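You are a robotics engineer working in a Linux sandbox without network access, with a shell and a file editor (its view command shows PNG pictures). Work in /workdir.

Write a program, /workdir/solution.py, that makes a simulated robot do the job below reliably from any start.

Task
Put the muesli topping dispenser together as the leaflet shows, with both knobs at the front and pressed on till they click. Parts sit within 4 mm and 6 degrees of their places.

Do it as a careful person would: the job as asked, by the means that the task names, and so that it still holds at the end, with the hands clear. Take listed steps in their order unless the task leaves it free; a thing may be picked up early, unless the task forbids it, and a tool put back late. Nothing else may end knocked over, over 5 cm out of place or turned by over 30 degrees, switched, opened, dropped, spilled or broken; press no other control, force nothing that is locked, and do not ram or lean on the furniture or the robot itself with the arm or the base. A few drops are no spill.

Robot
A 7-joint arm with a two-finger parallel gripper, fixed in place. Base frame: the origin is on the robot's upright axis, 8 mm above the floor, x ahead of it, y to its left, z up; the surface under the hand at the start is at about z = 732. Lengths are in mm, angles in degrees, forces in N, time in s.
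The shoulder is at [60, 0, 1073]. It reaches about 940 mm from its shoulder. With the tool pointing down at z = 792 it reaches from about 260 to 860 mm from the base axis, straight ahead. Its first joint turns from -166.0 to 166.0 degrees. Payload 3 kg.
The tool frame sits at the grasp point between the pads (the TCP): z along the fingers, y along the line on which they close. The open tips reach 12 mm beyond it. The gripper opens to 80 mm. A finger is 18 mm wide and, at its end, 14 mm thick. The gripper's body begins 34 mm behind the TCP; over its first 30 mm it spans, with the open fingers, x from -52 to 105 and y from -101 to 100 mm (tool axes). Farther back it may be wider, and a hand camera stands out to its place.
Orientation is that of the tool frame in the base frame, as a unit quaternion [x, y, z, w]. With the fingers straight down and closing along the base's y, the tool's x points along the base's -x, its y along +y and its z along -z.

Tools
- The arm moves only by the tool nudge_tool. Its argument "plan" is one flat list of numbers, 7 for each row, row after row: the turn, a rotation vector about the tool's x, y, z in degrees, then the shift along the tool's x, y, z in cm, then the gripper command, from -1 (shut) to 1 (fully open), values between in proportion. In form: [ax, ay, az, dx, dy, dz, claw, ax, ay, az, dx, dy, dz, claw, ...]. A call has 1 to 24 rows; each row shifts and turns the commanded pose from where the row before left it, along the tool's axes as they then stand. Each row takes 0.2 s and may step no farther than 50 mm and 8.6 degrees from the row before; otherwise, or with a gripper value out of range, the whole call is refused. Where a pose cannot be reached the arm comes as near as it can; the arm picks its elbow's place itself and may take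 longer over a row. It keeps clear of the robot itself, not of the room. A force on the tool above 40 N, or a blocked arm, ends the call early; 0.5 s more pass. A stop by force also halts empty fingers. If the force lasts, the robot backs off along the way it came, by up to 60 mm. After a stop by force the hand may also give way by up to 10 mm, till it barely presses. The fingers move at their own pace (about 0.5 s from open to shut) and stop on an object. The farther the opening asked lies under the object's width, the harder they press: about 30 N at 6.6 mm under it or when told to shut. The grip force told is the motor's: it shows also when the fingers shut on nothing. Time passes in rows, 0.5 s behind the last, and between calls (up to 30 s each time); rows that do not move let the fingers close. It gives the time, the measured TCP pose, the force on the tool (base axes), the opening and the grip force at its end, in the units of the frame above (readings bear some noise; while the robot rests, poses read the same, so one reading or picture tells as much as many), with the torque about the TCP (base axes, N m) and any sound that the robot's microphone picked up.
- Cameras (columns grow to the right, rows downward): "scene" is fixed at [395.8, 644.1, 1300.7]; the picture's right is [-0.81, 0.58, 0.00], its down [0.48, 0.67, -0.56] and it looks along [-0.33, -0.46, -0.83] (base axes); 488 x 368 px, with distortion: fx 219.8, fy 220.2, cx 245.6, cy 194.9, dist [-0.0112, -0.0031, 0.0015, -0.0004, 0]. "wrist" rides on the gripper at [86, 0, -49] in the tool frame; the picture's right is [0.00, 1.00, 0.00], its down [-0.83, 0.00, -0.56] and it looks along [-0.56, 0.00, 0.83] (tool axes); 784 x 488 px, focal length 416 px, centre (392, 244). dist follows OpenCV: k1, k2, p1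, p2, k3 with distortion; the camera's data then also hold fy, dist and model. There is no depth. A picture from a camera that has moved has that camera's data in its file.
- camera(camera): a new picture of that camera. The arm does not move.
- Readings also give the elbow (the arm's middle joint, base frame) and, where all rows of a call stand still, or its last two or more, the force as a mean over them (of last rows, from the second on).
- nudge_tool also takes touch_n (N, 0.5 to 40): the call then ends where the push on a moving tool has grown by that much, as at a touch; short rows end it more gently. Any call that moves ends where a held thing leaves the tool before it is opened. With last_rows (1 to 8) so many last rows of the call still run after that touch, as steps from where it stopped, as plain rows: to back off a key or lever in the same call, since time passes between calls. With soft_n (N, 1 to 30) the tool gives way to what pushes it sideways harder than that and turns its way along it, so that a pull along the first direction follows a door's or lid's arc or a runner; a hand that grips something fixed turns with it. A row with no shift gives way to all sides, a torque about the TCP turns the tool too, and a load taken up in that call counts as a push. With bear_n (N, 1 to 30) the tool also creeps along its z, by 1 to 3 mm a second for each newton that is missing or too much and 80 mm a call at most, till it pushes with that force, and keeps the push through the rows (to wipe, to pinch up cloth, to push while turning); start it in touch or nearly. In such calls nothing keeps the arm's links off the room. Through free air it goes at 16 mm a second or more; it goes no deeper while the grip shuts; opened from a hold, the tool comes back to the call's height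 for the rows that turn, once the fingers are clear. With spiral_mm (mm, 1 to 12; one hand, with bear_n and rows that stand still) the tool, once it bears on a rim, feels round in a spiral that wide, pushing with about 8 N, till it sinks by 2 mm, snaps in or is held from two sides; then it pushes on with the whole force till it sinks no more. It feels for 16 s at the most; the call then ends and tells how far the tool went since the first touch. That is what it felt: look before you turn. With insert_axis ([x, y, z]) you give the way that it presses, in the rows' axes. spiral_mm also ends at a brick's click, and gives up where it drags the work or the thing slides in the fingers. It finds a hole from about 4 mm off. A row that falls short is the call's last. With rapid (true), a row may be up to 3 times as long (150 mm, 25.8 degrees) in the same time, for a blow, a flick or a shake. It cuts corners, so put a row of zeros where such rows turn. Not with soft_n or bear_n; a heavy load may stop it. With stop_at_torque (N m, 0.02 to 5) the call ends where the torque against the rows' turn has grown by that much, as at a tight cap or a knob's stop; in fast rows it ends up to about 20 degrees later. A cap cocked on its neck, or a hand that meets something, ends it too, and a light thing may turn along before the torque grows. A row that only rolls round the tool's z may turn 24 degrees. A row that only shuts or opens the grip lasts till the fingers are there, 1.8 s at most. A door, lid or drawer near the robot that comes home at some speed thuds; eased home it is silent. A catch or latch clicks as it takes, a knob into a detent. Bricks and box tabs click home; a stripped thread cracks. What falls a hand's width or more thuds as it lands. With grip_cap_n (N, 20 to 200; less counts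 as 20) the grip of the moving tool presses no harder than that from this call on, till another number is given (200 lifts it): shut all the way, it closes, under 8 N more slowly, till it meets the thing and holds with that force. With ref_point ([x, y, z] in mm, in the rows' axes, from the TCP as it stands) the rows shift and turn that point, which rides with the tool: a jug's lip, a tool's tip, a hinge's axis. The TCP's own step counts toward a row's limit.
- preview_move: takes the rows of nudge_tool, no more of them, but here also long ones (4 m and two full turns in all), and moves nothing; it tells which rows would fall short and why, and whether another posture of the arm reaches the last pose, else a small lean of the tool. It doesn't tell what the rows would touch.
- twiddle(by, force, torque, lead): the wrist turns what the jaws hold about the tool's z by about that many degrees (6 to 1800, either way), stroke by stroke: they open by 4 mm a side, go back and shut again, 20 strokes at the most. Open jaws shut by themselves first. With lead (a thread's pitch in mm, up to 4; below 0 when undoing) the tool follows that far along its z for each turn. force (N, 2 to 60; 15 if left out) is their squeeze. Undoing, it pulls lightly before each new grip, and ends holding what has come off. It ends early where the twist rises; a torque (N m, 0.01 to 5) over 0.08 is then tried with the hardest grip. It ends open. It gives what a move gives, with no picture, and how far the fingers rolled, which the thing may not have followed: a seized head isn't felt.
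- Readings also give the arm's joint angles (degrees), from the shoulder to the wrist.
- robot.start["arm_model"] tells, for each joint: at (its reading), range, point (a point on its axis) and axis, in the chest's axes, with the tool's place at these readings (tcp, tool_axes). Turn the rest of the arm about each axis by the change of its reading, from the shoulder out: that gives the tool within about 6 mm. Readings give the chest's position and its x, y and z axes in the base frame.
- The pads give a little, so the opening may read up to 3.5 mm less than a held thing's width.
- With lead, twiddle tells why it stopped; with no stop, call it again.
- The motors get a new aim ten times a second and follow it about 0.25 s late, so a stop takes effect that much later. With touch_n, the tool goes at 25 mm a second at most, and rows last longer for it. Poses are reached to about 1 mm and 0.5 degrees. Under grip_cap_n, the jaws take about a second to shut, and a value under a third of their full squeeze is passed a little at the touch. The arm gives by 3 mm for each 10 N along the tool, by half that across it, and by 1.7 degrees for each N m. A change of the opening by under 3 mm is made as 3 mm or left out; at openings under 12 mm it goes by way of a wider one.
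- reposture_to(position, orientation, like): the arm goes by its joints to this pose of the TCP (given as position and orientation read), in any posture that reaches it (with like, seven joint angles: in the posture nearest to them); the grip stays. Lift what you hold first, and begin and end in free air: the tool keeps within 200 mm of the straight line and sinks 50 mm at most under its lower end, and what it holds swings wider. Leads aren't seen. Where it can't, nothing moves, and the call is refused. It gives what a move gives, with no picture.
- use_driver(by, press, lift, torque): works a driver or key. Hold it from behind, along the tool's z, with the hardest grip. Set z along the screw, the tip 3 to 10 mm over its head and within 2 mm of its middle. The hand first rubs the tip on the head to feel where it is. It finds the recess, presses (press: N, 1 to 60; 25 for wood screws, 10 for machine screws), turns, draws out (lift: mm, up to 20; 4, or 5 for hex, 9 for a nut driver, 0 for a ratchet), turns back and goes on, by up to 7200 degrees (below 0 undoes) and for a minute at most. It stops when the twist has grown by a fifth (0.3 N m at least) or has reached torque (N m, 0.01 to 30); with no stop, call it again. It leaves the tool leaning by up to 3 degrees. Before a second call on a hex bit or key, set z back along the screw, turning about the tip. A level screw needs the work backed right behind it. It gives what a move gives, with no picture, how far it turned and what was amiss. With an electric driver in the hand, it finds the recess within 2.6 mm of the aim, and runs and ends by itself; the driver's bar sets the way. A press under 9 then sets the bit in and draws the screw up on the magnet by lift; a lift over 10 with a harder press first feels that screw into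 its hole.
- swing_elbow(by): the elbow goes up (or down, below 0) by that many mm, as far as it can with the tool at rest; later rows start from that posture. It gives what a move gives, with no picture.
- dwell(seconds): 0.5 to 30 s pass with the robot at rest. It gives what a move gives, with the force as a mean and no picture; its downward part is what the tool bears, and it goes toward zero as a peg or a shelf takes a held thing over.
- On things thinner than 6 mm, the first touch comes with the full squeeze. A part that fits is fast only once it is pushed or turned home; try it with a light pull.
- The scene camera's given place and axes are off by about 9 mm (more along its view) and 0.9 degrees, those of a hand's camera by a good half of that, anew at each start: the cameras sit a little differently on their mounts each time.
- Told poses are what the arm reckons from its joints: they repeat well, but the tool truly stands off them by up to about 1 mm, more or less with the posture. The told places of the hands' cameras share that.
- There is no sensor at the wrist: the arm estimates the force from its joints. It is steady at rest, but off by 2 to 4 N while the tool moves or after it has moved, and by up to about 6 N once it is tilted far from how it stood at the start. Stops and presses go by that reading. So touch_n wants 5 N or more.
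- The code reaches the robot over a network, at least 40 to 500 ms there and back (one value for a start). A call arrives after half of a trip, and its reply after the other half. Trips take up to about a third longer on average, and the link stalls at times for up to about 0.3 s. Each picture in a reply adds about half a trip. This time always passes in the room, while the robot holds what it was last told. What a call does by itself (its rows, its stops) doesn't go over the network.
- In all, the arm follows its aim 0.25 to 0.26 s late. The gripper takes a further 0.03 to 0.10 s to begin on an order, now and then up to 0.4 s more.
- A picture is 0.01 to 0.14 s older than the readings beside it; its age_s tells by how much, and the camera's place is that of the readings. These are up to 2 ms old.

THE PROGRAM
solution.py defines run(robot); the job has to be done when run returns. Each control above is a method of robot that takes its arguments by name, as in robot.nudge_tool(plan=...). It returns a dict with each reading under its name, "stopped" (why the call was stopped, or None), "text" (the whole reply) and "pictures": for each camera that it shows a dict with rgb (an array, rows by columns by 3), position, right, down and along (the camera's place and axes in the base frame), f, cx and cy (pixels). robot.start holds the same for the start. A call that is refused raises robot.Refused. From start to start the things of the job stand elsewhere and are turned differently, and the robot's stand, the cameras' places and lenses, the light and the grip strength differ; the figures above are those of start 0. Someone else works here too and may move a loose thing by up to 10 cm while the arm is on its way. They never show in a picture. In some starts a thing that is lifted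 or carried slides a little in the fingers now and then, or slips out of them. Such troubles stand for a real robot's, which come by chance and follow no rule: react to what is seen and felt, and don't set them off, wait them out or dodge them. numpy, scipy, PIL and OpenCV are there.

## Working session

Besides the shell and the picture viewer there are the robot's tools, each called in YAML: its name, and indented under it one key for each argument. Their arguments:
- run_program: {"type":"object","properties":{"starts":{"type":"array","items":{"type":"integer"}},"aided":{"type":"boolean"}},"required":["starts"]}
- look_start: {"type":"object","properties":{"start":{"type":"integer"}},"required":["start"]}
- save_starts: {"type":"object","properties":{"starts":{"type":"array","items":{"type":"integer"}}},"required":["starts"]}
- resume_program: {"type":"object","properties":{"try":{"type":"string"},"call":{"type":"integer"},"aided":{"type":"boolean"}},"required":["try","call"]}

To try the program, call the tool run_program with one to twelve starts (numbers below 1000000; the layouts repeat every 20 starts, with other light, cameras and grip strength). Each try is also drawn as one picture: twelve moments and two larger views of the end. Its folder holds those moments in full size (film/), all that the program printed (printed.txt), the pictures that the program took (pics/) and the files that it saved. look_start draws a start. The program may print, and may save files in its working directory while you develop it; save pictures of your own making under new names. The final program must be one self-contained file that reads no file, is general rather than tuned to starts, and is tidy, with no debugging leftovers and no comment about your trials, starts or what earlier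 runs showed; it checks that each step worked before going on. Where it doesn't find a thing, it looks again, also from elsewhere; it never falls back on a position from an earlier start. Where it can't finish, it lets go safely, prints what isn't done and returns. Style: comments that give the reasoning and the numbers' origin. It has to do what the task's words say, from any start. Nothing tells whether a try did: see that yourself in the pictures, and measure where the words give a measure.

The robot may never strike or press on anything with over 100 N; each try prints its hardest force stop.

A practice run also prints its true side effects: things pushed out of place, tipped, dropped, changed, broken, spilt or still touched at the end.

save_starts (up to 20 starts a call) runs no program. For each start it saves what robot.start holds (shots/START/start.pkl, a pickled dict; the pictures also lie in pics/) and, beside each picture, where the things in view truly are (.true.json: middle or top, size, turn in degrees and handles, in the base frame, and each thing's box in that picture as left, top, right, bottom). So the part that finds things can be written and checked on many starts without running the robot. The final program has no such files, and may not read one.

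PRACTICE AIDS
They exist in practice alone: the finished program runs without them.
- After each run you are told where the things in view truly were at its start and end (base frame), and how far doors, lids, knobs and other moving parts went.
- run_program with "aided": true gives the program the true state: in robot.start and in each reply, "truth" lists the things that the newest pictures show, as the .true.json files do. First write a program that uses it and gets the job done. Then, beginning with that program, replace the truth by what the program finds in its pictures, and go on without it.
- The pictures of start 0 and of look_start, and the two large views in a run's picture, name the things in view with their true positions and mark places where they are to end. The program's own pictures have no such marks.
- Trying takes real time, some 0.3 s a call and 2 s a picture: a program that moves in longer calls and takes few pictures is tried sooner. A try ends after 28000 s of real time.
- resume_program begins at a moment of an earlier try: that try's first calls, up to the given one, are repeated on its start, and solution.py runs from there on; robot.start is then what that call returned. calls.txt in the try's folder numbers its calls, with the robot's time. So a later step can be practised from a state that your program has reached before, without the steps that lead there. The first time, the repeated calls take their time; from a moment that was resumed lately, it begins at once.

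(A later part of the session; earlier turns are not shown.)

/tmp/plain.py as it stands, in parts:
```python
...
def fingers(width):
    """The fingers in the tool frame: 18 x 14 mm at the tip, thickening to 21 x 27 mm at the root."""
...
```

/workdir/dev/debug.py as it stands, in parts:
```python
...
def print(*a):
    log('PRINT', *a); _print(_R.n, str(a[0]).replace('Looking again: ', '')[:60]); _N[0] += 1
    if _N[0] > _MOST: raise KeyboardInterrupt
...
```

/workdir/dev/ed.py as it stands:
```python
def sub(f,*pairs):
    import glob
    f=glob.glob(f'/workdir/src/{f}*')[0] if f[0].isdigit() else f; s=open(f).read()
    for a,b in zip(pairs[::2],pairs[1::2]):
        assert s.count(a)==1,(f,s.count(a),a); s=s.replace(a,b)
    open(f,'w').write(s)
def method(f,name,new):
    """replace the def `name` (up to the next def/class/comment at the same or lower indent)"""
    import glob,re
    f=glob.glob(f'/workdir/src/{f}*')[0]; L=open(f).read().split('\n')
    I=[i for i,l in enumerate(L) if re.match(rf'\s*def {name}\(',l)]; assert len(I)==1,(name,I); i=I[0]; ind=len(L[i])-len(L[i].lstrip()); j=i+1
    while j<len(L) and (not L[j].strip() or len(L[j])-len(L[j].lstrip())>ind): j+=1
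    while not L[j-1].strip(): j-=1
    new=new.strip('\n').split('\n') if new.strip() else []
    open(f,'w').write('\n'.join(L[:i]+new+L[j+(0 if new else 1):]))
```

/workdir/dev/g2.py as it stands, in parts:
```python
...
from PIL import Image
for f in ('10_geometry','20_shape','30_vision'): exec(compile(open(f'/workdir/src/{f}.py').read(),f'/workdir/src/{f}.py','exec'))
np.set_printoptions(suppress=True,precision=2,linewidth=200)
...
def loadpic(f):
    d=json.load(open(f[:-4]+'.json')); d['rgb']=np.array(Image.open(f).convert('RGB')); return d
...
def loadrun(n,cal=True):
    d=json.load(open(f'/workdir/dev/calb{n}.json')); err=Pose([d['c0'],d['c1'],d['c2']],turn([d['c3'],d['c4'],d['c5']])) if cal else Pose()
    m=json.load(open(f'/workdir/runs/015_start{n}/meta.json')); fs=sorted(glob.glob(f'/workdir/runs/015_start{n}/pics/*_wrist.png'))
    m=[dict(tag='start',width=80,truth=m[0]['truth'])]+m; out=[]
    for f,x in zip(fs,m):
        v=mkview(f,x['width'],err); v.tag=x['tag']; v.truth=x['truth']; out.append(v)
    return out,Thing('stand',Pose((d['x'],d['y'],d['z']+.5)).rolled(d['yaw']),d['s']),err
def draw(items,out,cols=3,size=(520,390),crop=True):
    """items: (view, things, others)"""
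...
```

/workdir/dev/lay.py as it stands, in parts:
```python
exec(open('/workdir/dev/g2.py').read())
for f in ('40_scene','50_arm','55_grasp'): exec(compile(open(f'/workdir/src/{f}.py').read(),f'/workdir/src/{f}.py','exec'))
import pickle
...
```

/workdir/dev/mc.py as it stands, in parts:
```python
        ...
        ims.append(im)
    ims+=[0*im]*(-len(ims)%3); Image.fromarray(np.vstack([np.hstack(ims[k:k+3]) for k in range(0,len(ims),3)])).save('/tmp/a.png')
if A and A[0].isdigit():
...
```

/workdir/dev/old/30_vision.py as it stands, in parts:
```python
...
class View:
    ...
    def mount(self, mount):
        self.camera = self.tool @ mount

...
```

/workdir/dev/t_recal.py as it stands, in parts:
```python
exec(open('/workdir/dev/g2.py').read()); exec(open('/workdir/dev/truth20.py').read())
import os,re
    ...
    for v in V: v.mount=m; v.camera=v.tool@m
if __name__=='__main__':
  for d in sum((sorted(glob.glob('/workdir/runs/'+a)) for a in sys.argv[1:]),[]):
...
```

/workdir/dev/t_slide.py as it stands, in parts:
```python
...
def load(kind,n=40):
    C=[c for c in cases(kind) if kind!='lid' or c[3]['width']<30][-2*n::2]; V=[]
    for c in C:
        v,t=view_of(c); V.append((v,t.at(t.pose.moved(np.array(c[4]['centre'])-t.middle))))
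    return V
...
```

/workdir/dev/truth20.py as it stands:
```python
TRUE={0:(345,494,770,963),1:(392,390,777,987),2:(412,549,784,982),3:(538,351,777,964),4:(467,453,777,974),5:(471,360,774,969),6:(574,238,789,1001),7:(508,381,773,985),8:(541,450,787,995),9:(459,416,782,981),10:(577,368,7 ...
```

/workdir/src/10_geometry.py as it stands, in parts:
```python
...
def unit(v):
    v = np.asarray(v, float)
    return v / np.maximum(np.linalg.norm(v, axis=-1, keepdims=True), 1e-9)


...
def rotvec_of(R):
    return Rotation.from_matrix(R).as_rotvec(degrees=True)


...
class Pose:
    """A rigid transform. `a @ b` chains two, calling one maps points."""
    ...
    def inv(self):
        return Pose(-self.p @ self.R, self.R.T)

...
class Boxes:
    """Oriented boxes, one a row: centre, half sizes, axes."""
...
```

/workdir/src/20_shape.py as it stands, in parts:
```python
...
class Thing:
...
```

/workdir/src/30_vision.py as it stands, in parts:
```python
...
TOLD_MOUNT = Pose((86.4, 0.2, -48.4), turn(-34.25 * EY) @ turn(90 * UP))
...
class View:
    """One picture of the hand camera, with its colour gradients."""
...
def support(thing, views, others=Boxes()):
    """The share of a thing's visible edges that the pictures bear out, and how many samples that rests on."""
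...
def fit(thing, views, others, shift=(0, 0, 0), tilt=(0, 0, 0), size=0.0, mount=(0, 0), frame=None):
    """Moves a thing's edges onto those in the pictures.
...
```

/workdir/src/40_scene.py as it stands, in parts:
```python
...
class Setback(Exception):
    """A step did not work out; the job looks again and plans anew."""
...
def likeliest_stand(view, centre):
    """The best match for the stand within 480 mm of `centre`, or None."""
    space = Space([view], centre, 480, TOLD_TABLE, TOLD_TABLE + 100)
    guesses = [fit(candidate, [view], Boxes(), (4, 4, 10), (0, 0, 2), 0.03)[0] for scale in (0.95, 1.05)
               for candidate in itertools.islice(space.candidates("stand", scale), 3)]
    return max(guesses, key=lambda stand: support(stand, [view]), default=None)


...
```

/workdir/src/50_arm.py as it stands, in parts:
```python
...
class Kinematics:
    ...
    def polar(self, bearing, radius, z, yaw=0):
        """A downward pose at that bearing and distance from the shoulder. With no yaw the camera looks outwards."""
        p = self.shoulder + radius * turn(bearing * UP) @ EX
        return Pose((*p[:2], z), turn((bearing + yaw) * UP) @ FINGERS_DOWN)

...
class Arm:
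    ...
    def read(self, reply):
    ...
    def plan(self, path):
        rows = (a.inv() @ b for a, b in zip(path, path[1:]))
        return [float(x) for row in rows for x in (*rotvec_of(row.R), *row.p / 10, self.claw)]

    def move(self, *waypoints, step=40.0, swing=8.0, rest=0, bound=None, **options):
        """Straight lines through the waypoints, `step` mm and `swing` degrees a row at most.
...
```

run_program:
  starts: [22051,600040,600060,600091,600371,600191,600291,600020]
  aided: true

```text
start 22051: the program ran to its end; ended at 67 s after 39 calls; force stops 0; side effects: none; picture: runs/057_start22051/film.png
truly, at the start (base frame, mm): cream chute middle [15.0, 736.0, 788.0], turned -76.0 degrees; green paddle wheel middle [546.0, 448.0, 798.0], turned -37.0 degrees; clear hopper middle [49.0, 833.0, 808.0], turned -30.0 degrees; hopper lid middle [602.0, 523.0, 768.0], turned -37.0 degrees; cream chute middle [85.0, 674.0, 788.0], turned -30.0 degrees; green paddle wheel middle [627.0, 387.0, 798.0], turned -37.0 degrees; clear hopper middle [132.0, 726.0, 808.0], turned -16.0 degrees; hopper lid middle [683.0, 463.0, 768.0], turned -37.0 degrees; black knob middle [490.0, 372.0, 764.0], turned 143.0 degrees; black knob middle [571.0, 312.0, 764.0], turned 143.0 degrees
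truly, at the end (base frame, mm): cream chute middle [15.0, 736.0, 788.0], turned -76.0 degrees; green paddle wheel middle [546.0, 448.0, 798.0], turned -37.0 degrees; clear hopper middle [49.0, 833.0, 808.0], turned -30.0 degrees; hopper lid middle [602.0, 523.0, 768.0], turned -37.0 degrees; cream chute middle [85.0, 674.0, 788.0], turned -30.0 degrees; green paddle wheel middle [627.0, 387.0, 798.0], turned -37.0 degrees; clear hopper middle [132.0, 726.0, 808.0], turned -16.0 degrees; hopper lid middle [683.0, 463.0, 768.0], turned -37.0 degrees; black knob middle [490.0, 372.0, 764.0], turned 143.0 degrees; black knob middle [571.0, 312.0, 764.0], turned 143.0 degrees; dispenser stand middle [325.0, 605.0, 787.0], turned -34.0 degrees; chute tray middle [67.0, 754.0, 755.0], turned -30.0 degrees
unhook 5 [ 36.5 -21.1  -6.  133.8  -2.4  67.2   1.9]
[ 60.1  22.6  23.1 105.6 -11.   53.4  32.1] 39
CUT

start 600040: the program ran to its end; ended at 98 s after 60 calls; force stops 0; side effects: none; picture: runs/057_start600040/film.png
truly, at the start (base frame, mm): cream chute middle [41.0, 653.0, 771.0], turned -144.0 degrees; green paddle wheel middle [545.0, 323.0, 781.0], turned -34.0 degrees; clear hopper middle [77.0, 760.0, 791.0], turned -39.0 degrees; hopper lid middle [594.0, 401.0, 751.0], turned -34.0 degrees; cream chute middle [118.0, 593.0, 771.0], turned -165.0 degrees; green paddle wheel middle [628.0, 268.0, 781.0], turned -34.0 degrees; clear hopper middle [137.0, 696.0, 791.0], turned 63.0 degrees; hopper lid middle [681.0, 343.0, 751.0], turned -34.0 degrees; black knob middle [491.0, 248.0, 747.0], turned 146.0 degrees; black knob middle [578.0, 190.0, 747.0], turned 146.0 degrees
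truly, at the end (base frame, mm): cream chute middle [41.0, 653.0, 771.0], turned -144.0 degrees; green paddle wheel middle [545.0, 323.0, 781.0], turned -34.0 degrees; clear hopper middle [77.0, 760.0, 791.0], turned -39.0 degrees; hopper lid middle [594.0, 401.0, 751.0], turned -34.0 degrees; cream chute middle [118.0, 593.0, 771.0], turned -165.0 degrees; green paddle wheel middle [628.0, 268.0, 781.0], turned -34.0 degrees; clear hopper middle [137.0, 696.0, 791.0], turned 63.0 degrees; hopper lid middle [681.0, 343.0, 751.0], turned -34.0 degrees; black knob middle [578.0, 190.0, 747.0], turned 146.0 degrees; dispenser stand middle [345.0, 494.0, 770.0], turned -36.0 degrees; chute tray middle [86.0, 679.0, 738.0], turned -39.0 degrees
unhook 6 [ 48.6 -17.  -18.1 141.1  -6.4  55.2   5.1]
[ 54.3   7.7  22.8 129.   -4.4  43.5  25.8] 60
CUT

start 600060: the program ran to its end; ended at 50 s after 50 calls; force stops 0; side effects: none; picture: runs/057_start600060/film.png
truly, at the start (base frame, mm): cream chute middle [41.0, 653.0, 771.0], turned -144.0 degrees; green paddle wheel middle [545.0, 323.0, 781.0], turned -34.0 degrees; clear hopper middle [78.0, 760.0, 791.0], turned -39.0 degrees; hopper lid middle [594.0, 401.0, 751.0], turned -34.0 degrees; cream chute middle [118.0, 593.0, 771.0], turned -165.0 degrees; green paddle wheel middle [628.0, 268.0, 781.0], turned -34.0 degrees; clear hopper middle [137.0, 696.0, 791.0], turned 63.0 degrees; hopper lid middle [681.0, 343.0, 751.0], turned -34.0 degrees; black knob middle [492.0, 248.0, 747.0], turned 146.0 degrees; black knob middle [579.0, 190.0, 747.0], turned 146.0 degrees
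truly, at the end (base frame, mm): cream chute middle [41.0, 653.0, 771.0], turned -144.0 degrees; green paddle wheel middle [545.0, 323.0, 781.0], turned -34.0 degrees; clear hopper middle [78.0, 760.0, 791.0], turned -39.0 degrees; hopper lid middle [594.0, 401.0, 751.0], turned -34.0 degrees; cream chute middle [118.0, 593.0, 771.0], turned -165.0 degrees; green paddle wheel middle [628.0, 268.0, 781.0], turned -34.0 degrees; clear hopper middle [137.0, 696.0, 791.0], turned 63.0 degrees; hopper lid middle [681.0, 343.0, 751.0], turned -34.0 degrees; black knob middle [492.0, 248.0, 747.0], turned 146.0 degrees; black knob middle [579.0, 190.0, 747.0], turned 146.0 degrees
2 out of reach.
5 out of reach.
8 out of reach.
11 out of reach.
14 out of reach.
17 out of reach.
20 out of reach.
23 out of reach.
26 out of reach.
29 out of reach.
32 out of reach.
35 out of reach.
38 out of reach.
41 out of reach.
44 out of reach.
47 out of reach.
50 out of reach.
CUT

start 600091: the program ran to its end; ended at 74 s after 41 calls; force stops 0; side effects: none; picture: runs/057_start600091/film.png
truly, at the start (base frame, mm): cream chute middle [15.0, 736.0, 788.0], turned -76.0 degrees; green paddle wheel middle [546.0, 448.0, 798.0], turned -37.0 degrees; clear hopper middle [49.0, 833.0, 808.0], turned -30.0 degrees; hopper lid middle [602.0, 523.0, 768.0], turned -37.0 degrees; cream chute middle [85.0, 674.0, 788.0], turned -30.0 degrees; green paddle wheel middle [627.0, 387.0, 798.0], turned -37.0 degrees; clear hopper middle [132.0, 726.0, 808.0], turned -16.0 degrees; hopper lid middle [683.0, 463.0, 768.0], turned -37.0 degrees; black knob middle [490.0, 372.0, 764.0], turned 143.0 degrees; black knob middle [571.0, 312.0, 764.0], turned 143.0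 degrees
truly, at the end (base frame, mm): cream chute middle [15.0, 736.0, 788.0], turned -76.0 degrees; green paddle wheel middle [546.0, 448.0, 798.0], turned -37.0 degrees; clear hopper middle [49.0, 833.0, 808.0], turned -30.0 degrees; hopper lid middle [602.0, 523.0, 768.0], turned -37.0 degrees; cream chute middle [85.0, 674.0, 788.0], turned -30.0 degrees; green paddle wheel middle [627.0, 387.0, 798.0], turned -37.0 degrees; clear hopper middle [132.0, 726.0, 808.0], turned -16.0 degrees; hopper lid middle [683.0, 463.0, 768.0], turned -37.0 degrees; black knob middle [490.0, 372.0, 764.0], turned 143.0 degrees; black knob middle [571.0, 312.0, 764.0], turned 143.0 degrees; dispenser stand middle [325.0, 605.0, 787.0], turned -34.0 degrees; chute tray middle [67.0, 754.0, 755.0], turned -30.0 degrees
unhook 5 [ 55.6 -20.2 -24.1 137.7  -9.4  61.1   7.4]
[ 76.5  20.6   4.9 105.7  -2.2  53.3  26.7] 41
CUT

start 600371: the program ran to its end; ended at 72 s after 40 calls; force stops 0; side effects: none; picture: runs/057_start600371/film.png
truly, at the start (base frame, mm): cream chute middle [15.0, 736.0, 788.0], turned -76.0 degrees; green paddle wheel middle [546.0, 448.0, 798.0], turned -37.0 degrees; clear hopper middle [49.0, 833.0, 808.0], turned -30.0 degrees; hopper lid middle [602.0, 523.0, 768.0], turned -37.0 degrees; cream chute middle [85.0, 674.0, 788.0], turned -30.0 degrees; green paddle wheel middle [627.0, 387.0, 798.0], turned -37.0 degrees; clear hopper middle [132.0, 726.0, 808.0], turned -16.0 degrees; hopper lid middle [683.0, 463.0, 768.0], turned -37.0 degrees; black knob middle [490.0, 372.0, 764.0], turned 143.0 degrees; black knob middle [571.0, 312.0, 764.0], turned 143.0 degrees
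truly, at the end (base frame, mm): cream chute middle [15.0, 736.0, 788.0], turned -76.0 degrees; green paddle wheel middle [546.0, 448.0, 798.0], turned -37.0 degrees; clear hopper middle [49.0, 833.0, 808.0], turned -30.0 degrees; hopper lid middle [602.0, 523.0, 768.0], turned -37.0 degrees; cream chute middle [85.0, 674.0, 788.0], turned -30.0 degrees; green paddle wheel middle [627.0, 387.0, 798.0], turned -37.0 degrees; clear hopper middle [132.0, 726.0, 808.0], turned -16.0 degrees; hopper lid middle [683.0, 463.0, 768.0], turned -37.0 degrees; black knob middle [490.0, 372.0, 764.0], turned 143.0 degrees; black knob middle [571.0, 312.0, 764.0], turned 143.0 degrees; dispenser stand middle [325.0, 605.0, 787.0], turned -34.0 degrees; chute tray middle [67.0, 754.0, 755.0], turned -30.0 degrees
unhook 6 [ 60.7 -17.4 -29.9 141.1 -10.7  54.8   8.2]
[ 81.7  21.1  -0.7 105.2   0.1  53.2  25.6] 40
CUT

start 600191: the program ran to its end; ended at 46 s after 33 calls; force stops 0; side effects: none; picture: runs/057_start600191/film.png
truly, at the start (base frame, mm): cream chute middle [15.0, 736.0, 788.0], turned -76.0 degrees; green paddle wheel middle [546.0, 448.0, 798.0], turned -37.0 degrees; clear hopper middle [49.0, 833.0, 808.0], turned -30.0 degrees; hopper lid middle [602.0, 523.0, 768.0], turned -37.0 degrees; cream chute middle [85.0, 674.0, 788.0], turned -30.0 degrees; green paddle wheel middle [627.0, 387.0, 798.0], turned -37.0 degrees; clear hopper middle [132.0, 726.0, 808.0], turned -16.0 degrees; hopper lid middle [683.0, 463.0, 768.0], turned -37.0 degrees; black knob middle [490.0, 372.0, 764.0], turned 143.0 degrees; black knob middle [571.0, 312.0, 764.0], turned 143.0 degrees; chute tray middle [67.0, 754.0, 755.0], turned -30.0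 degrees
truly, at the end (base frame, mm): cream chute middle [15.0, 736.0, 788.0], turned -76.0 degrees; green paddle wheel middle [546.0, 448.0, 798.0], turned -37.0 degrees; clear hopper middle [49.0, 833.0, 808.0], turned -30.0 degrees; hopper lid middle [602.0, 523.0, 768.0], turned -37.0 degrees; cream chute middle [85.0, 674.0, 788.0], turned -30.0 degrees; green paddle wheel middle [627.0, 387.0, 798.0], turned -37.0 degrees; clear hopper middle [132.0, 726.0, 808.0], turned -16.0 degrees; hopper lid middle [683.0, 463.0, 768.0], turned -37.0 degrees; black knob middle [490.0, 372.0, 764.0], turned 143.0 degrees; black knob middle [571.0, 312.0, 764.0], turned 143.0 degrees; dispenser stand middle [325.0, 605.0, 787.0], turned -34.0 degrees; chute tray middle [67.0, 754.0, 755.0], turned -30.0 degrees
unhook 1 [ 53.5  -6.6  57.2 127.8   6.6  56.  106.8]
[ 50.6  23.7  33.4 106.2 -16.2  54.3  34.6] 33
CUT

start 600291: the program ran to its end; ended at 96 s after 66 calls; force stops 0; side effects: none; picture: runs/057_start600291/film.png
truly, at the start (base frame, mm): cream chute middle [15.0, 736.0, 788.0], turned -76.0 degrees; green paddle wheel middle [546.0, 448.0, 798.0], turned -37.0 degrees; clear hopper middle [49.0, 833.0, 808.0], turned -30.0 degrees; hopper lid middle [602.0, 523.0, 768.0], turned -37.0 degrees; cream chute middle [85.0, 674.0, 788.0], turned -30.0 degrees; green paddle wheel middle [627.0, 387.0, 798.0], turned -37.0 degrees; clear hopper middle [132.0, 726.0, 808.0], turned -16.0 degrees; hopper lid middle [683.0, 463.0, 768.0], turned -37.0 degrees; black knob middle [490.0, 372.0, 764.0], turned 143.0 degrees; black knob middle [571.0, 312.0, 764.0], turned 143.0 degrees
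truly, at the end (base frame, mm): cream chute middle [15.0, 736.0, 788.0], turned -76.0 degrees; green paddle wheel middle [546.0, 448.0, 798.0], turned -37.0 degrees; clear hopper middle [49.0, 833.0, 808.0], turned -30.0 degrees; hopper lid middle [602.0, 523.0, 768.0], turned -37.0 degrees; cream chute middle [85.0, 674.0, 788.0], turned -30.0 degrees; green paddle wheel middle [627.0, 387.0, 798.0], turned -37.0 degrees; clear hopper middle [132.0, 726.0, 808.0], turned -16.0 degrees; hopper lid middle [683.0, 463.0, 768.0], turned -37.0 degrees; black knob middle [490.0, 372.0, 764.0], turned 143.0 degrees; black knob middle [571.0, 312.0, 764.0], turned 143.0 degrees; dispenser stand middle [325.0, 605.0, 787.0], turned -34.0 degrees; chute tray middle [67.0, 754.0, 755.0], turned -30.0 degrees
unhook 1 [ 83.8 -30.2  20.4 140.5  10.9  68.6  97.6]
[ 75.6  20.1   5.9 105.9  -2.8  53.3  27.3] 66
CUT

start 600020: the program ran to its end; ended at 42 s after 27 calls; force stops 0; side effects: none; picture: runs/057_start600020/film.png
truly, at the start (base frame, mm): cream chute middle [41.0, 653.0, 771.0], turned -144.0 degrees; green paddle wheel middle [545.0, 323.0, 781.0], turned -34.0 degrees; clear hopper middle [78.0, 760.0, 791.0], turned -39.0 degrees; hopper lid middle [594.0, 401.0, 751.0], turned -34.0 degrees; cream chute middle [118.0, 593.0, 771.0], turned -165.0 degrees; green paddle wheel middle [628.0, 268.0, 781.0], turned -34.0 degrees; clear hopper middle [137.0, 696.0, 791.0], turned 63.0 degrees; hopper lid middle [681.0, 343.0, 751.0], turned -34.0 degrees; black knob middle [492.0, 248.0, 747.0], turned 146.0 degrees; black knob middle [579.0, 190.0, 747.0], turned 146.0 degrees; chute tray middle [86.0, 679.0, 738.0], turned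 -39.0 degrees
truly, at the end (base frame, mm): cream chute middle [41.0, 653.0, 771.0], turned -144.0 degrees; green paddle wheel middle [545.0, 323.0, 781.0], turned -34.0 degrees; clear hopper middle [78.0, 760.0, 791.0], turned -39.0 degrees; hopper lid middle [594.0, 401.0, 751.0], turned -34.0 degrees; cream chute middle [118.0, 593.0, 771.0], turned -165.0 degrees; green paddle wheel middle [628.0, 268.0, 781.0], turned -34.0 degrees; clear hopper middle [137.0, 696.0, 791.0], turned 63.0 degrees; hopper lid middle [681.0, 343.0, 751.0], turned -34.0 degrees; black knob middle [492.0, 248.0, 747.0], turned 146.0 degrees; black knob middle [579.0, 190.0, 747.0], turned 146.0 degrees; dispenser stand middle [345.0, 494.0, 770.0], turned -36.0 degrees; chute tray middle [86.0, 679.0, 738.0], turned -39.0 degrees
unhook 1 [ 74.9 -12.6  32.5 132.5   7.9  58.4 102.6]
[ 67.7   6.6   9.4 129.2  -1.9  43.7  24. ] 27
CUT
```

```bash
cd /workdir && head -5 runs/057_start600060/log.txt | cut -c1-260; for d in runs/057_*; do echo $(basename $d); grep -E "STAND|repost|REACH" $d/log.txt | head -6| cut -c1-200; done
```

```text
  2 STOP REACH n: row 18 (row 18: the arm would meet the robot's body; short by 24.0 mm and 3.0 degrees) [ 61.  -46.6  51.5 138.8  35.8  77.4 -31.3] [-163.3  335.3 1101.5]
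  2 PRINT Looking again: out of reach.
  5 STOP REACH n: row 2 (row 2: the arm would meet the robot's body; short by 24.0 mm and 3.0 degrees) [ 60.9 -46.6  51.6 138.8  35.9  77.5 -30.8] [-163.2  335.4 1101.4]
  5 PRINT Looking again: out of reach.
  8 STOP REACH n: row 2 (row 2: the arm would meet the robot's body; short by 24.0 mm and 3.0 degrees) [ 60.9 -46.6  51.6 138.8  35.9  77.5 -30.8] [-163.2  335.4 1101.5]
057_start22051
057_start600020
057_start600040
 34 STAND False None None [ 5.3 -4.  -4.5]
057_start600060
  2 STOP REACH n: row 18 (row 18: the arm would meet the robot's body; short by 24.0 mm and 3.0 degrees) [ 61.  -46.6  51.5 138.8  35.8  77.4 -31.3] [-163.3  335.3 1101.5]
  5 STOP REACH n: row 2 (row 2: the arm would meet the robot's body; short by 24.0 mm and 3.0 degrees) [ 60.9 -46.6  51.6 138.8  35.9  77.5 -30.8] [-163.2  335.4 1101.4]
  8 STOP REACH n: row 2 (row 2: the arm would meet the robot's body; short by 24.0 mm and 3.0 degrees) [ 60.9 -46.6  51.6 138.8  35.9  77.5 -30.8] [-163.2  335.4 1101.5]
 11 STOP REACH n: row 2 (row 2: the arm would meet the robot's body; short by 24.0 mm and 3.0 degrees) [ 60.9 -46.6  51.6 138.8  35.9  77.5 -30.8] [-163.2  335.4 1101.5]
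 14 STOP REACH n: row 2 (row 2: the arm would meet the robot's body; short by 24.0 mm and 3.0 degrees) [ 60.9 -46.6  51.6 138.8  35.9  77.5 -30.8] [-163.2  335.4 1101.5]
 17 STOP REACH n: row 2 (row 2: the arm would meet the robot's body; short by 24.0 mm and 3.0 degrees) [ 60.9 -46.6  51.6 138.8  35.9  77.5 -30.8] [-163.2  335.4 1101.5]
057_start600091
057_start600191
057_start600291
 33 STAND False None None [-0.1  1.4 -4.7]
057_start600371grep: runs/057_start22051/log.txt: No such file or directory
grep: runs/057_start600020/log.txt: No such file or directory
grep: runs/057_start600091/log.txt: No such file or directory
grep: runs/057_start600191/log.txt: No such file or directory
grep: runs/057_start600371/log.txt: No such file or directory
```

View /workdir/runs/057_start600091/film.png

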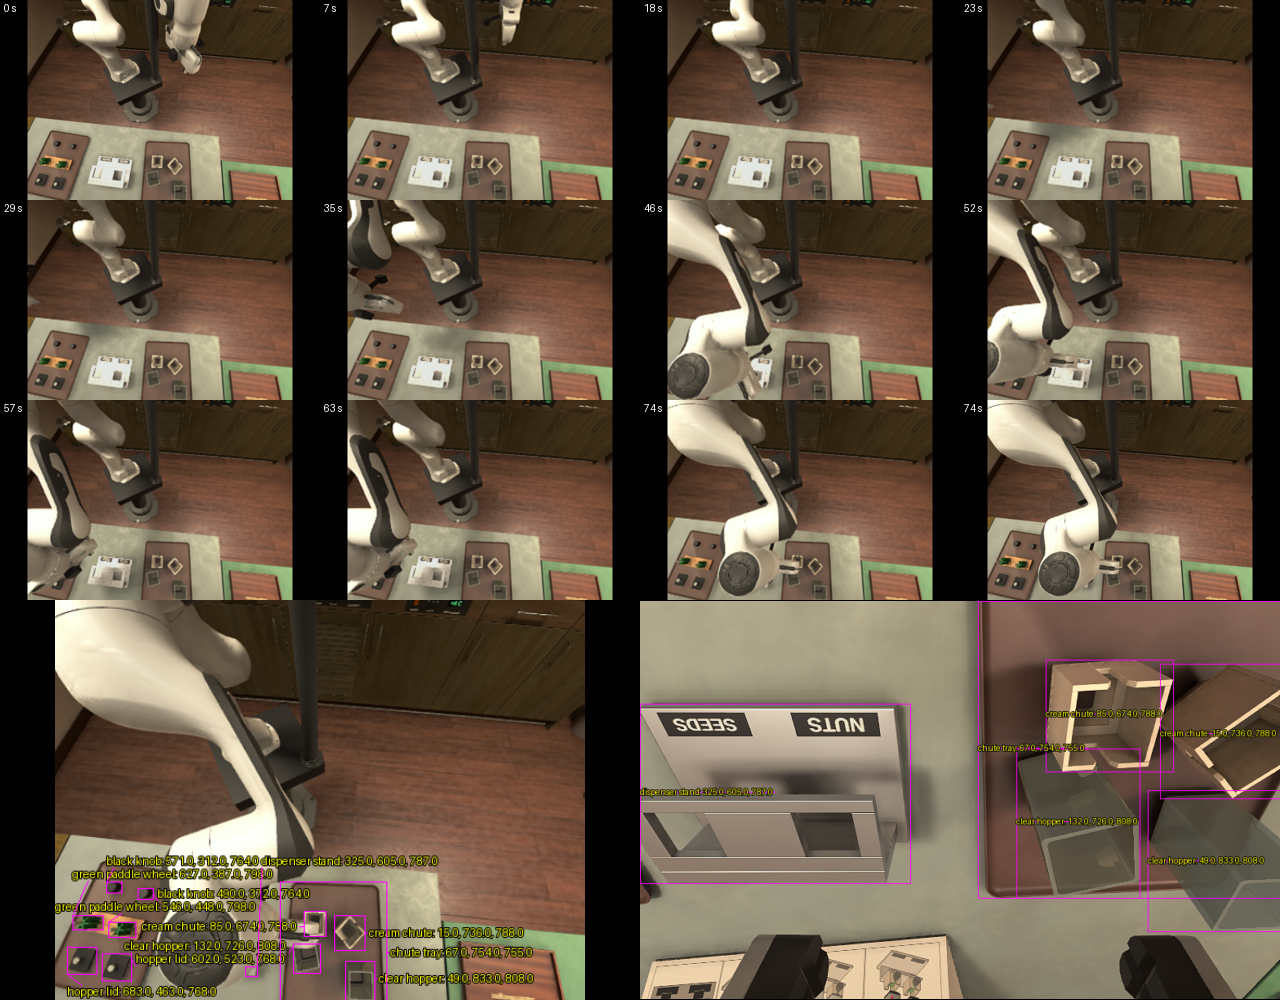

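```bash
cd /workdir && python3 - <<'E'
import sys; sys.path.insert(0,'/workdir/dev')
from ed import *
method('50','unhook','''
    def unhook(self):
        """Frees an arm that is caught behind the scene camera's mast, 270 mm from the shoulder at a bearing of 145.

        The way out leads wide round to the back, and from there over the shoulder, inside the mast.
        """
        kin, bearing = self.kin, self.kin.bearing(self.aim.p)
        low, high = self.aim.p[2], kin.shoulder[2] + 220
        direct = self.plan([self.aim, kin.polar(60, 450, low)])
        if bearing > 100 and "fall short" in self.robot.preview_move(plan=direct)["text"]:
            way = [(b, 490, low) for b in np.linspace(bearing + 8, 185, 3)] + [(185, 300, high)]
            way += [(b, 85, high) for b in np.linspace(185, 30, 6)] + [(30, 420, low)]
            stopped = self.move(*itertools.starmap(kin.polar, way), step=25, rest=3)
            if stopped:
                raise Setback(stopped)
''')
E
cat > dev/t_cal5.py <<'E'
exec(open('/workdir/dev/g2.py').read()); exec(open('/workdir/dev/truth20.py').read())
for f in ('40_scene','50_arm','55_grasp','60_job'): exec(open(f'/workdir/src/{f}.py').read())
import os,re
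from multiprocessing import Pool
def case(d):
    M=json.load(open(d+'/meta.json')); fs=sorted(glob.glob(d+'/pics/*_wrist.png'),key=lambda f:int(f.split('/')[-1].split('_')[0]))[1:]
    V=[]
    for x,f in zip(M,fs):
        if 'mount' in x and 'things' not in x:
            p=loadpic(f); v=View(p,Pose(x['p'],x['R']),Pose(*x['mount']),fingers(x['width'])); v.rgb=p['rgb']; V.append(v)
    return V
def report(d,st):
    t=TRUE[int(d.split('start')[1])%20]; return np.array([*(st.middle-t[:3]),100*(st.scale/((t[3]-t[2])/201)-1)])
def replay(d,V):
    out=[os.path.basename(d)]
    far=V[0]; c=far.tool.p+180*unit((far.tool.p-(60,0,0))*(1,1,0)); stand=likeliest_stand(far,c); out.append(('far',report(d,stand),'%.2f/%d'%support(stand,[far])))
    views=[]
    for v in V[1:6]:
        views.append(v); stand=fit(stand,views[:3],Boxes(),(4,4,8),(0,0,1),.02)[0]; out.append((len(views),report(d,stand),'%.2f/%d'%support(stand,[v])))
    views.append(far)
    for _ in range(5):
        stand,e=fit(stand,views,Boxes(),(1,1,3),(0,0,.3),.01,(.05,.5))
        for v in views: v.mount=e@v.mount; v.camera=v.tool@v.mount
        out.append(('j',report(d,stand),rotvec_of(far.mount.R@TOLD_MOUNT.R.T),far.mount.p-TOLD_MOUNT.p,['%.2f'%support(stand,[v])[0] for v in views]))
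    return out,stand,views
def one(d):
    V=case(d); return replay(d,V[-6:] if 'first' not in sys.argv else V[:6])[0]
if __name__=='__main__':
    ds=sum((sorted(glob.glob('/workdir/runs/'+a)) for a in sys.argv[1:]),[])
    for o in Pool(8).map(one,ds):
        for l in (o if len(ds)<4 else [o[0]+' '+' '.join(map(str,o[-3]))]): print(*l) if isinstance(l,tuple) else print(l)
E
nproc; OMP_NUM_THREADS=1 python3 dev/t_cal5.py 057_start600040 057_start600291 050_start26055 first
```

```text
2
057_start600040
far [-4.24 -7.05  3.64 -1.13] 0.87/218
1 [-4.88  0.1   3.19 -1.48] 0.85/301
2 [ 1.04  1.19 -5.18  2.02] 0.90/276
3 [ 0.82  1.08 -4.9   1.85] 0.83/302
4 [ 0.82  1.09 -4.9   1.85] 0.45/300
5 [ 0.82  1.08 -4.9   1.85] 0.29/300
j [0.78 0.8  0.26 0.28] [-0.14 -0.77  0.37] [ 6.04 -3.48 -3.25] ['0.90', '0.93', '0.90', '0.85', '0.88', '0.83']
j [0.78 0.8  0.27 0.27] [-0.14 -0.77  0.37] [ 6.04 -3.45 -3.25] ['0.90', '0.93', '0.90', '0.85', '0.88', '0.83']
j [0.78 0.8  0.27 0.27] [-0.14 -0.77  0.37] [ 6.04 -3.43 -3.25] ['0.90', '0.93', '0.90', '0.85', '0.88', '0.83']
j [0.77 0.8  0.26 0.27] [-0.13 -0.77  0.37] [ 6.04 -3.41 -3.25] ['0.90', '0.93', '0.90', '0.85', '0.88', '0.83']
j [0.77 0.8  0.26 0.27] [-0.13 -0.77  0.37] [ 6.04 -3.4  -3.25] ['0.90', '0.93', '0.90', '0.85', '0.88', '0.84']
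057_start600291
far [ 328.5  -132.66  -27.59    6.26] 0.33/245
1 [ 329.17 -135.98  -31.58    6.18] 0.28/232
2 [ 331.88 -134.88  -33.66    6.97] 0.27/133
3 [ 331.93 -134.81  -33.8     6.92] 0.06/78
4 [ 331.64 -134.82  -33.76    6.78] 0.00/0
5 [ 331.55 -134.94  -33.57    6.88] 0.12/198
j [ 333.8  -134.99  -30.94    6.31] [ 0.28 -0.39  0.21] [ 0.25  1.94 -4.15] ['0.29', '0.25', '0.06', '0.00', '0.18', '0.24']
j [ 336.09 -134.66  -30.01    6.19] [ 0.84 -0.37  0.06] [ 0.23  2.23 -4.16] ['0.29', '0.28', '0.09', '0.00', '0.21', '0.33']
j [ 336.89 -134.65  -30.34    6.23] [ 0.88 -0.39  0.11] [ 0.25  2.34 -4.13] ['0.27', '0.29', '0.09', '0.00', '0.21', '0.33']
j [ 337.23 -134.68  -30.42    6.26] [ 0.9  -0.4   0.13] [ 0.25  2.39 -4.11] ['0.27', '0.30', '0.09', '0.00', '0.21', '0.33']
j [ 337.46 -134.7   -30.54    6.26] [ 0.91 -0.4   0.15] [ 0.25  2.42 -4.1 ] ['0.27', '0.30', '0.09', '0.00', '0.20', '0.33']
050_start26055
far [ 0.27 -0.87 -2.97  1.67] 0.88/287
1 [-1.23 -1.47 -2.5   2.29] 0.90/301
2 [ 0.37 -1.61 -3.87  2.97] 0.78/276
3 [ 0.37 -1.45 -3.6   2.8 ] 0.45/302
4 [ 0.08 -1.62 -3.5   2.76] 0.30/251
5 [ 0.12 -1.59 -3.51  2.77] 0.14/270
j [ 0.   -0.36 -1.61  2.18] [-0.59 -0.27  0.46] [-2.47 -5.07  9.9 ] ['0.84', '0.86', '0.80', '0.54', '0.62', '0.71']
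j [ 0.02 -0.33 -1.54  2.14] [-0.56 -0.26  0.48] [-2.6  -4.86  9.89] ['0.85', '0.86', '0.82', '0.54', '0.63', '0.73']
j [-0.   -0.34 -1.24  2.01] [-0.53 -0.28  0.5 ] [-2.73 -4.67  9.9 ] ['0.85', '0.86', '0.82', '0.56', '0.64', '0.74']
j [-0.02 -0.34 -1.07  1.93] [-0.5  -0.27  0.51] [-2.87 -4.49  9.89] ['0.86', '0.86', '0.83', '0.57', '0.66', '0.75']
j [-0.01 -0.34 -1.02  1.87] [-0.46 -0.26  0.52] [-3.01 -4.3   9.87] ['0.86', '0.87', '0.84', '0.58', '0.67', '0.77']
```

```bash
cd /workdir && cat > /tmp/t.py <<'E'
src=open('/workdir/dev/t_cal5.py').read().split("if __name__")[0]; exec(src)
for r in ('057_start600040','057_start600291'):
    d='/workdir/runs/'+r
    print([(x['n'],np.round(x['p']).tolist()) for x in json.load(open(d+'/meta.json'))])
d='/workdir/runs/050_start26055'; V=case(d); o,st,views=replay(d,V)
draw([(v,[st],Boxes()) for v in views],'/tmp/a.png')
E
OMP_NUM_THREADS=1 python3 /tmp/t.py
```

```text
[(10, [424.0, 210.0, 1071.0]), (12, [424.0, 210.0, 1071.0]), (16, [260.0, 474.0, 969.0]), (20, [302.0, 427.0, 968.0]), (24, [361.0, 405.0, 972.0]), (30, [422.0, 341.0, 969.0]), (34, [176.0, 514.0, 972.0]), (38, [301.0, 344.0, 1073.0]), (40, [301.0, 344.0, 1073.0]), (44, [260.0, 480.0, 964.0]), (48, [297.0, 434.0, 960.0]), (52, [366.0, 415.0, 953.0]), (56, [425.0, 348.0, 950.0]), (60, [181.0, 522.0, 951.0])]
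[(5, [423.0, 210.0, 1072.0]), (7, [423.0, 210.0, 1072.0]), (11, [300.0, 344.0, 1072.0]), (13, [300.0, 344.0, 1072.0]), (17, [250.0, 620.0, 953.0]), (21, [282.0, 558.0, 946.0]), (25, [341.0, 539.0, 959.0]), (29, [403.0, 474.0, 948.0]), (33, [156.0, 644.0, 949.0]), (38, [478.0, 37.0, 1072.0]), (40, [478.0, 37.0, 1072.0]), (44, [133.0, 413.0, 1072.0]), (46, [133.0, 413.0, 1072.0]), (50, [241.0, 596.0, 980.0]), (54, [284.0, 544.0, 978.0]), (58, [347.0, 526.0, 979.0]), (62, [407.0, 458.0, 978.0]), (66, [160.0, 628.0, 977.0])]
```

View /tmp/a.png

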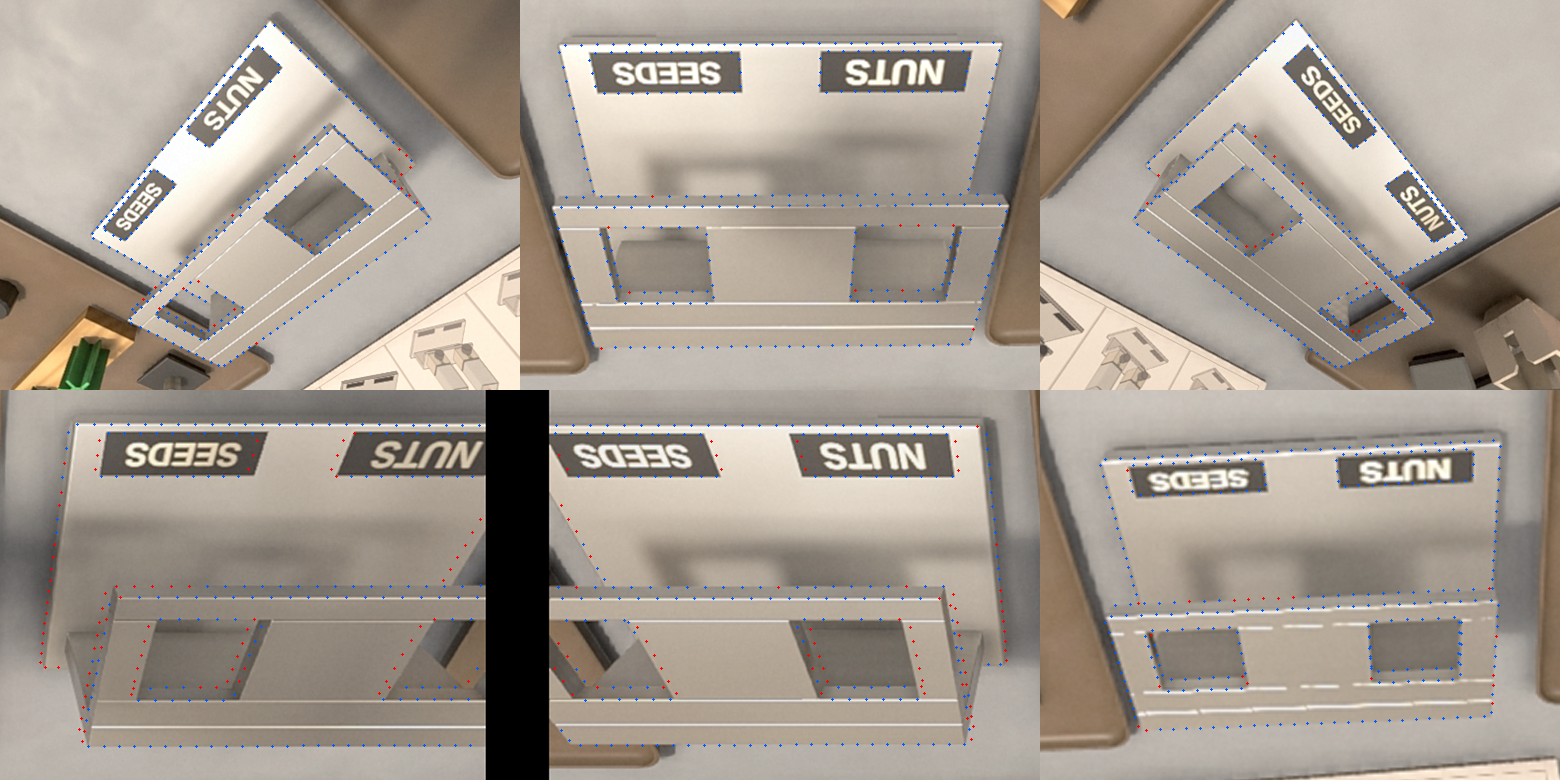

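```bash
cd /workdir && grep -n "pads" -A12 src/20_shape.py | head -70; cat > /tmp/t.py <<'E'
src=open('/workdir/dev/t_cal5.py').read().split("if __name__")[0]; exec(src)
items=[]
for r in ('050_start26055','057_start600040','057_start600291'):
    d='/workdir/runs/'+r; V=case(d); m0=V[0].mount
    v=copy.copy(V[0]); v.blockers=Boxes(); pads=Thing('pads',v.tool,1); items.append((v,[pads],Boxes())); print(r,support(pads,[v]),m0.p-TOLD_MOUNT.p, V[0].f)
    o,st,views=replay(d,V[-6:]); print(*o[-1])
    for _ in range(3):
        st,e=fit(st,views,Boxes(),(1,1,3),(0,0,.3),.01,(2,.5))
        for v in views: v.mount=e@v.mount; v.camera=v.tool@v.mount
        print(report(d,st),rotvec_of(v.mount.R@TOLD_MOUNT.R.T),(v.mount@m0.inv()).p,['%.2f'%support(st,[v])[0] for v in views])
draw(items,'/tmp/a.png',cols=1,size=(1500,330))
E
OMP_NUM_THREADS=1 python3 /tmp/t.py
```

```text
166:def pads_shape():
167-    """The faces that the fully open fingers turn to the camera, in the tool frame."""
168-    shape = Shape(0, 360, Boxes(), spacing=1)
169-    for side in (-1, 1):
170-        for y in (49.45, 54.3):  # the black pad's back and the finger's back
171-            shape.line((9, side * y, -5), (9, side * y, 8))
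172-        shape.line((9, side * 41, 9.6), (9, side * 52, 9.6))
173-        shape.line((9, side * 41.5, -5.5), (9, side * 48, -5.5))
174-    return shape
175-
176-
177-SHAPES = {"stand": stand_shape(), "chute": chute_shape(), "wheel": wheel_shape(), "knob": knob_shape(),
178:          "hopper": hopper_shape(), "lid": lid_shape(), "rest": rest_shape(), "pads": pads_shape()}
179-
180-
181-class Thing:
182-    def __init__(self, kind, pose, scale):
183-        self.kind, self.shape, self.pose, self.scale = kind, SHAPES[kind], pose, scale
184-
185-    def at(self, pose):
186-        return Thing(self.kind, pose, self.scale)
187-
188-    def point(self, x, y, z):
189-        return self.pose(np.array([x, y, z]) * self.scale)
190-
050_start26055 (0.5673834671707456, 66) [-2.55 -5.5   9.45] 416.3
j [-0.01 -0.34 -1.02  1.87] [-0.46 -0.26  0.52] [-3.01 -4.3   9.87] ['0.86', '0.87', '0.84', '0.58', '0.67', '0.77']
[-0.12 -0.22  4.97  0.08] [-0.11 -0.29  0.71] [-3.68  2.39 -1.86] ['0.89', '0.88', '0.90', '0.89', '0.91', '0.85']
[-0.1  -0.21  6.85  0.07] [-0.11 -0.28  0.71] [-3.77  2.38 -3.73] ['0.89', '0.88', '0.89', '0.89', '0.91', '0.85']
[-0.1  -0.21  7.88  0.07] [-0.11 -0.28  0.71] [-3.8   2.39 -4.76] ['0.89', '0.88', '0.89', '0.90', '0.91', '0.85']
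057_start600040 (0.8596626768731717, 86) [ 5.32 -3.96 -4.5 ] 416.3
j [0.67 0.57 0.2  0.25] [-0.2  -0.61  0.53] [ 5.46 -3.02 -3.49] ['0.89', '0.91', '0.91', '0.89', '0.89', '0.88']
[ 0.7   0.67 -0.04  0.17] [-0.18 -0.54  0.55] [-0.91  0.38  0.32] ['0.89', '0.91', '0.91', '0.88', '0.90', '0.90']
[ 0.7   0.67 -0.19  0.17] [-0.18 -0.54  0.55] [-0.91  0.39  0.48] ['0.89', '0.91', '0.91', '0.88', '0.90', '0.90']
[ 0.7   0.67 -0.3   0.17] [-0.18 -0.54  0.55] [-0.91  0.39  0.58] ['0.89', '0.91', '0.91', '0.88', '0.90', '0.90']
057_start600291 (0.7943225040848286, 86) [-0.1   1.35 -4.74] 416.3
j [ 0.48 -1.61  0.14 -0.28] [ 0.37  0.65 -0.  ] [-0.57  1.98 -5.7 ] ['0.87', '0.82', '0.88', '0.90', '0.86', '0.79']
[ 0.43 -1.6   4.62 -0.24] [ 0.38  0.62 -0.  ] [ 0.19  0.37 -4.49] ['0.88', '0.83', '0.88', '0.90', '0.86', '0.81']
[ 0.44 -1.58  7.67 -0.25] [0.38 0.64 0.  ] [ 0.04  0.38 -7.57] ['0.87', '0.84', '0.88', '0.89', '0.86', '0.82']
[ 0.44 -1.57  9.62 -0.25] [ 0.38  0.65 -0.  ] [-0.05  0.39 -9.54] ['0.87', '0.85', '0.88', '0.89', '0.86', '0.82']
```

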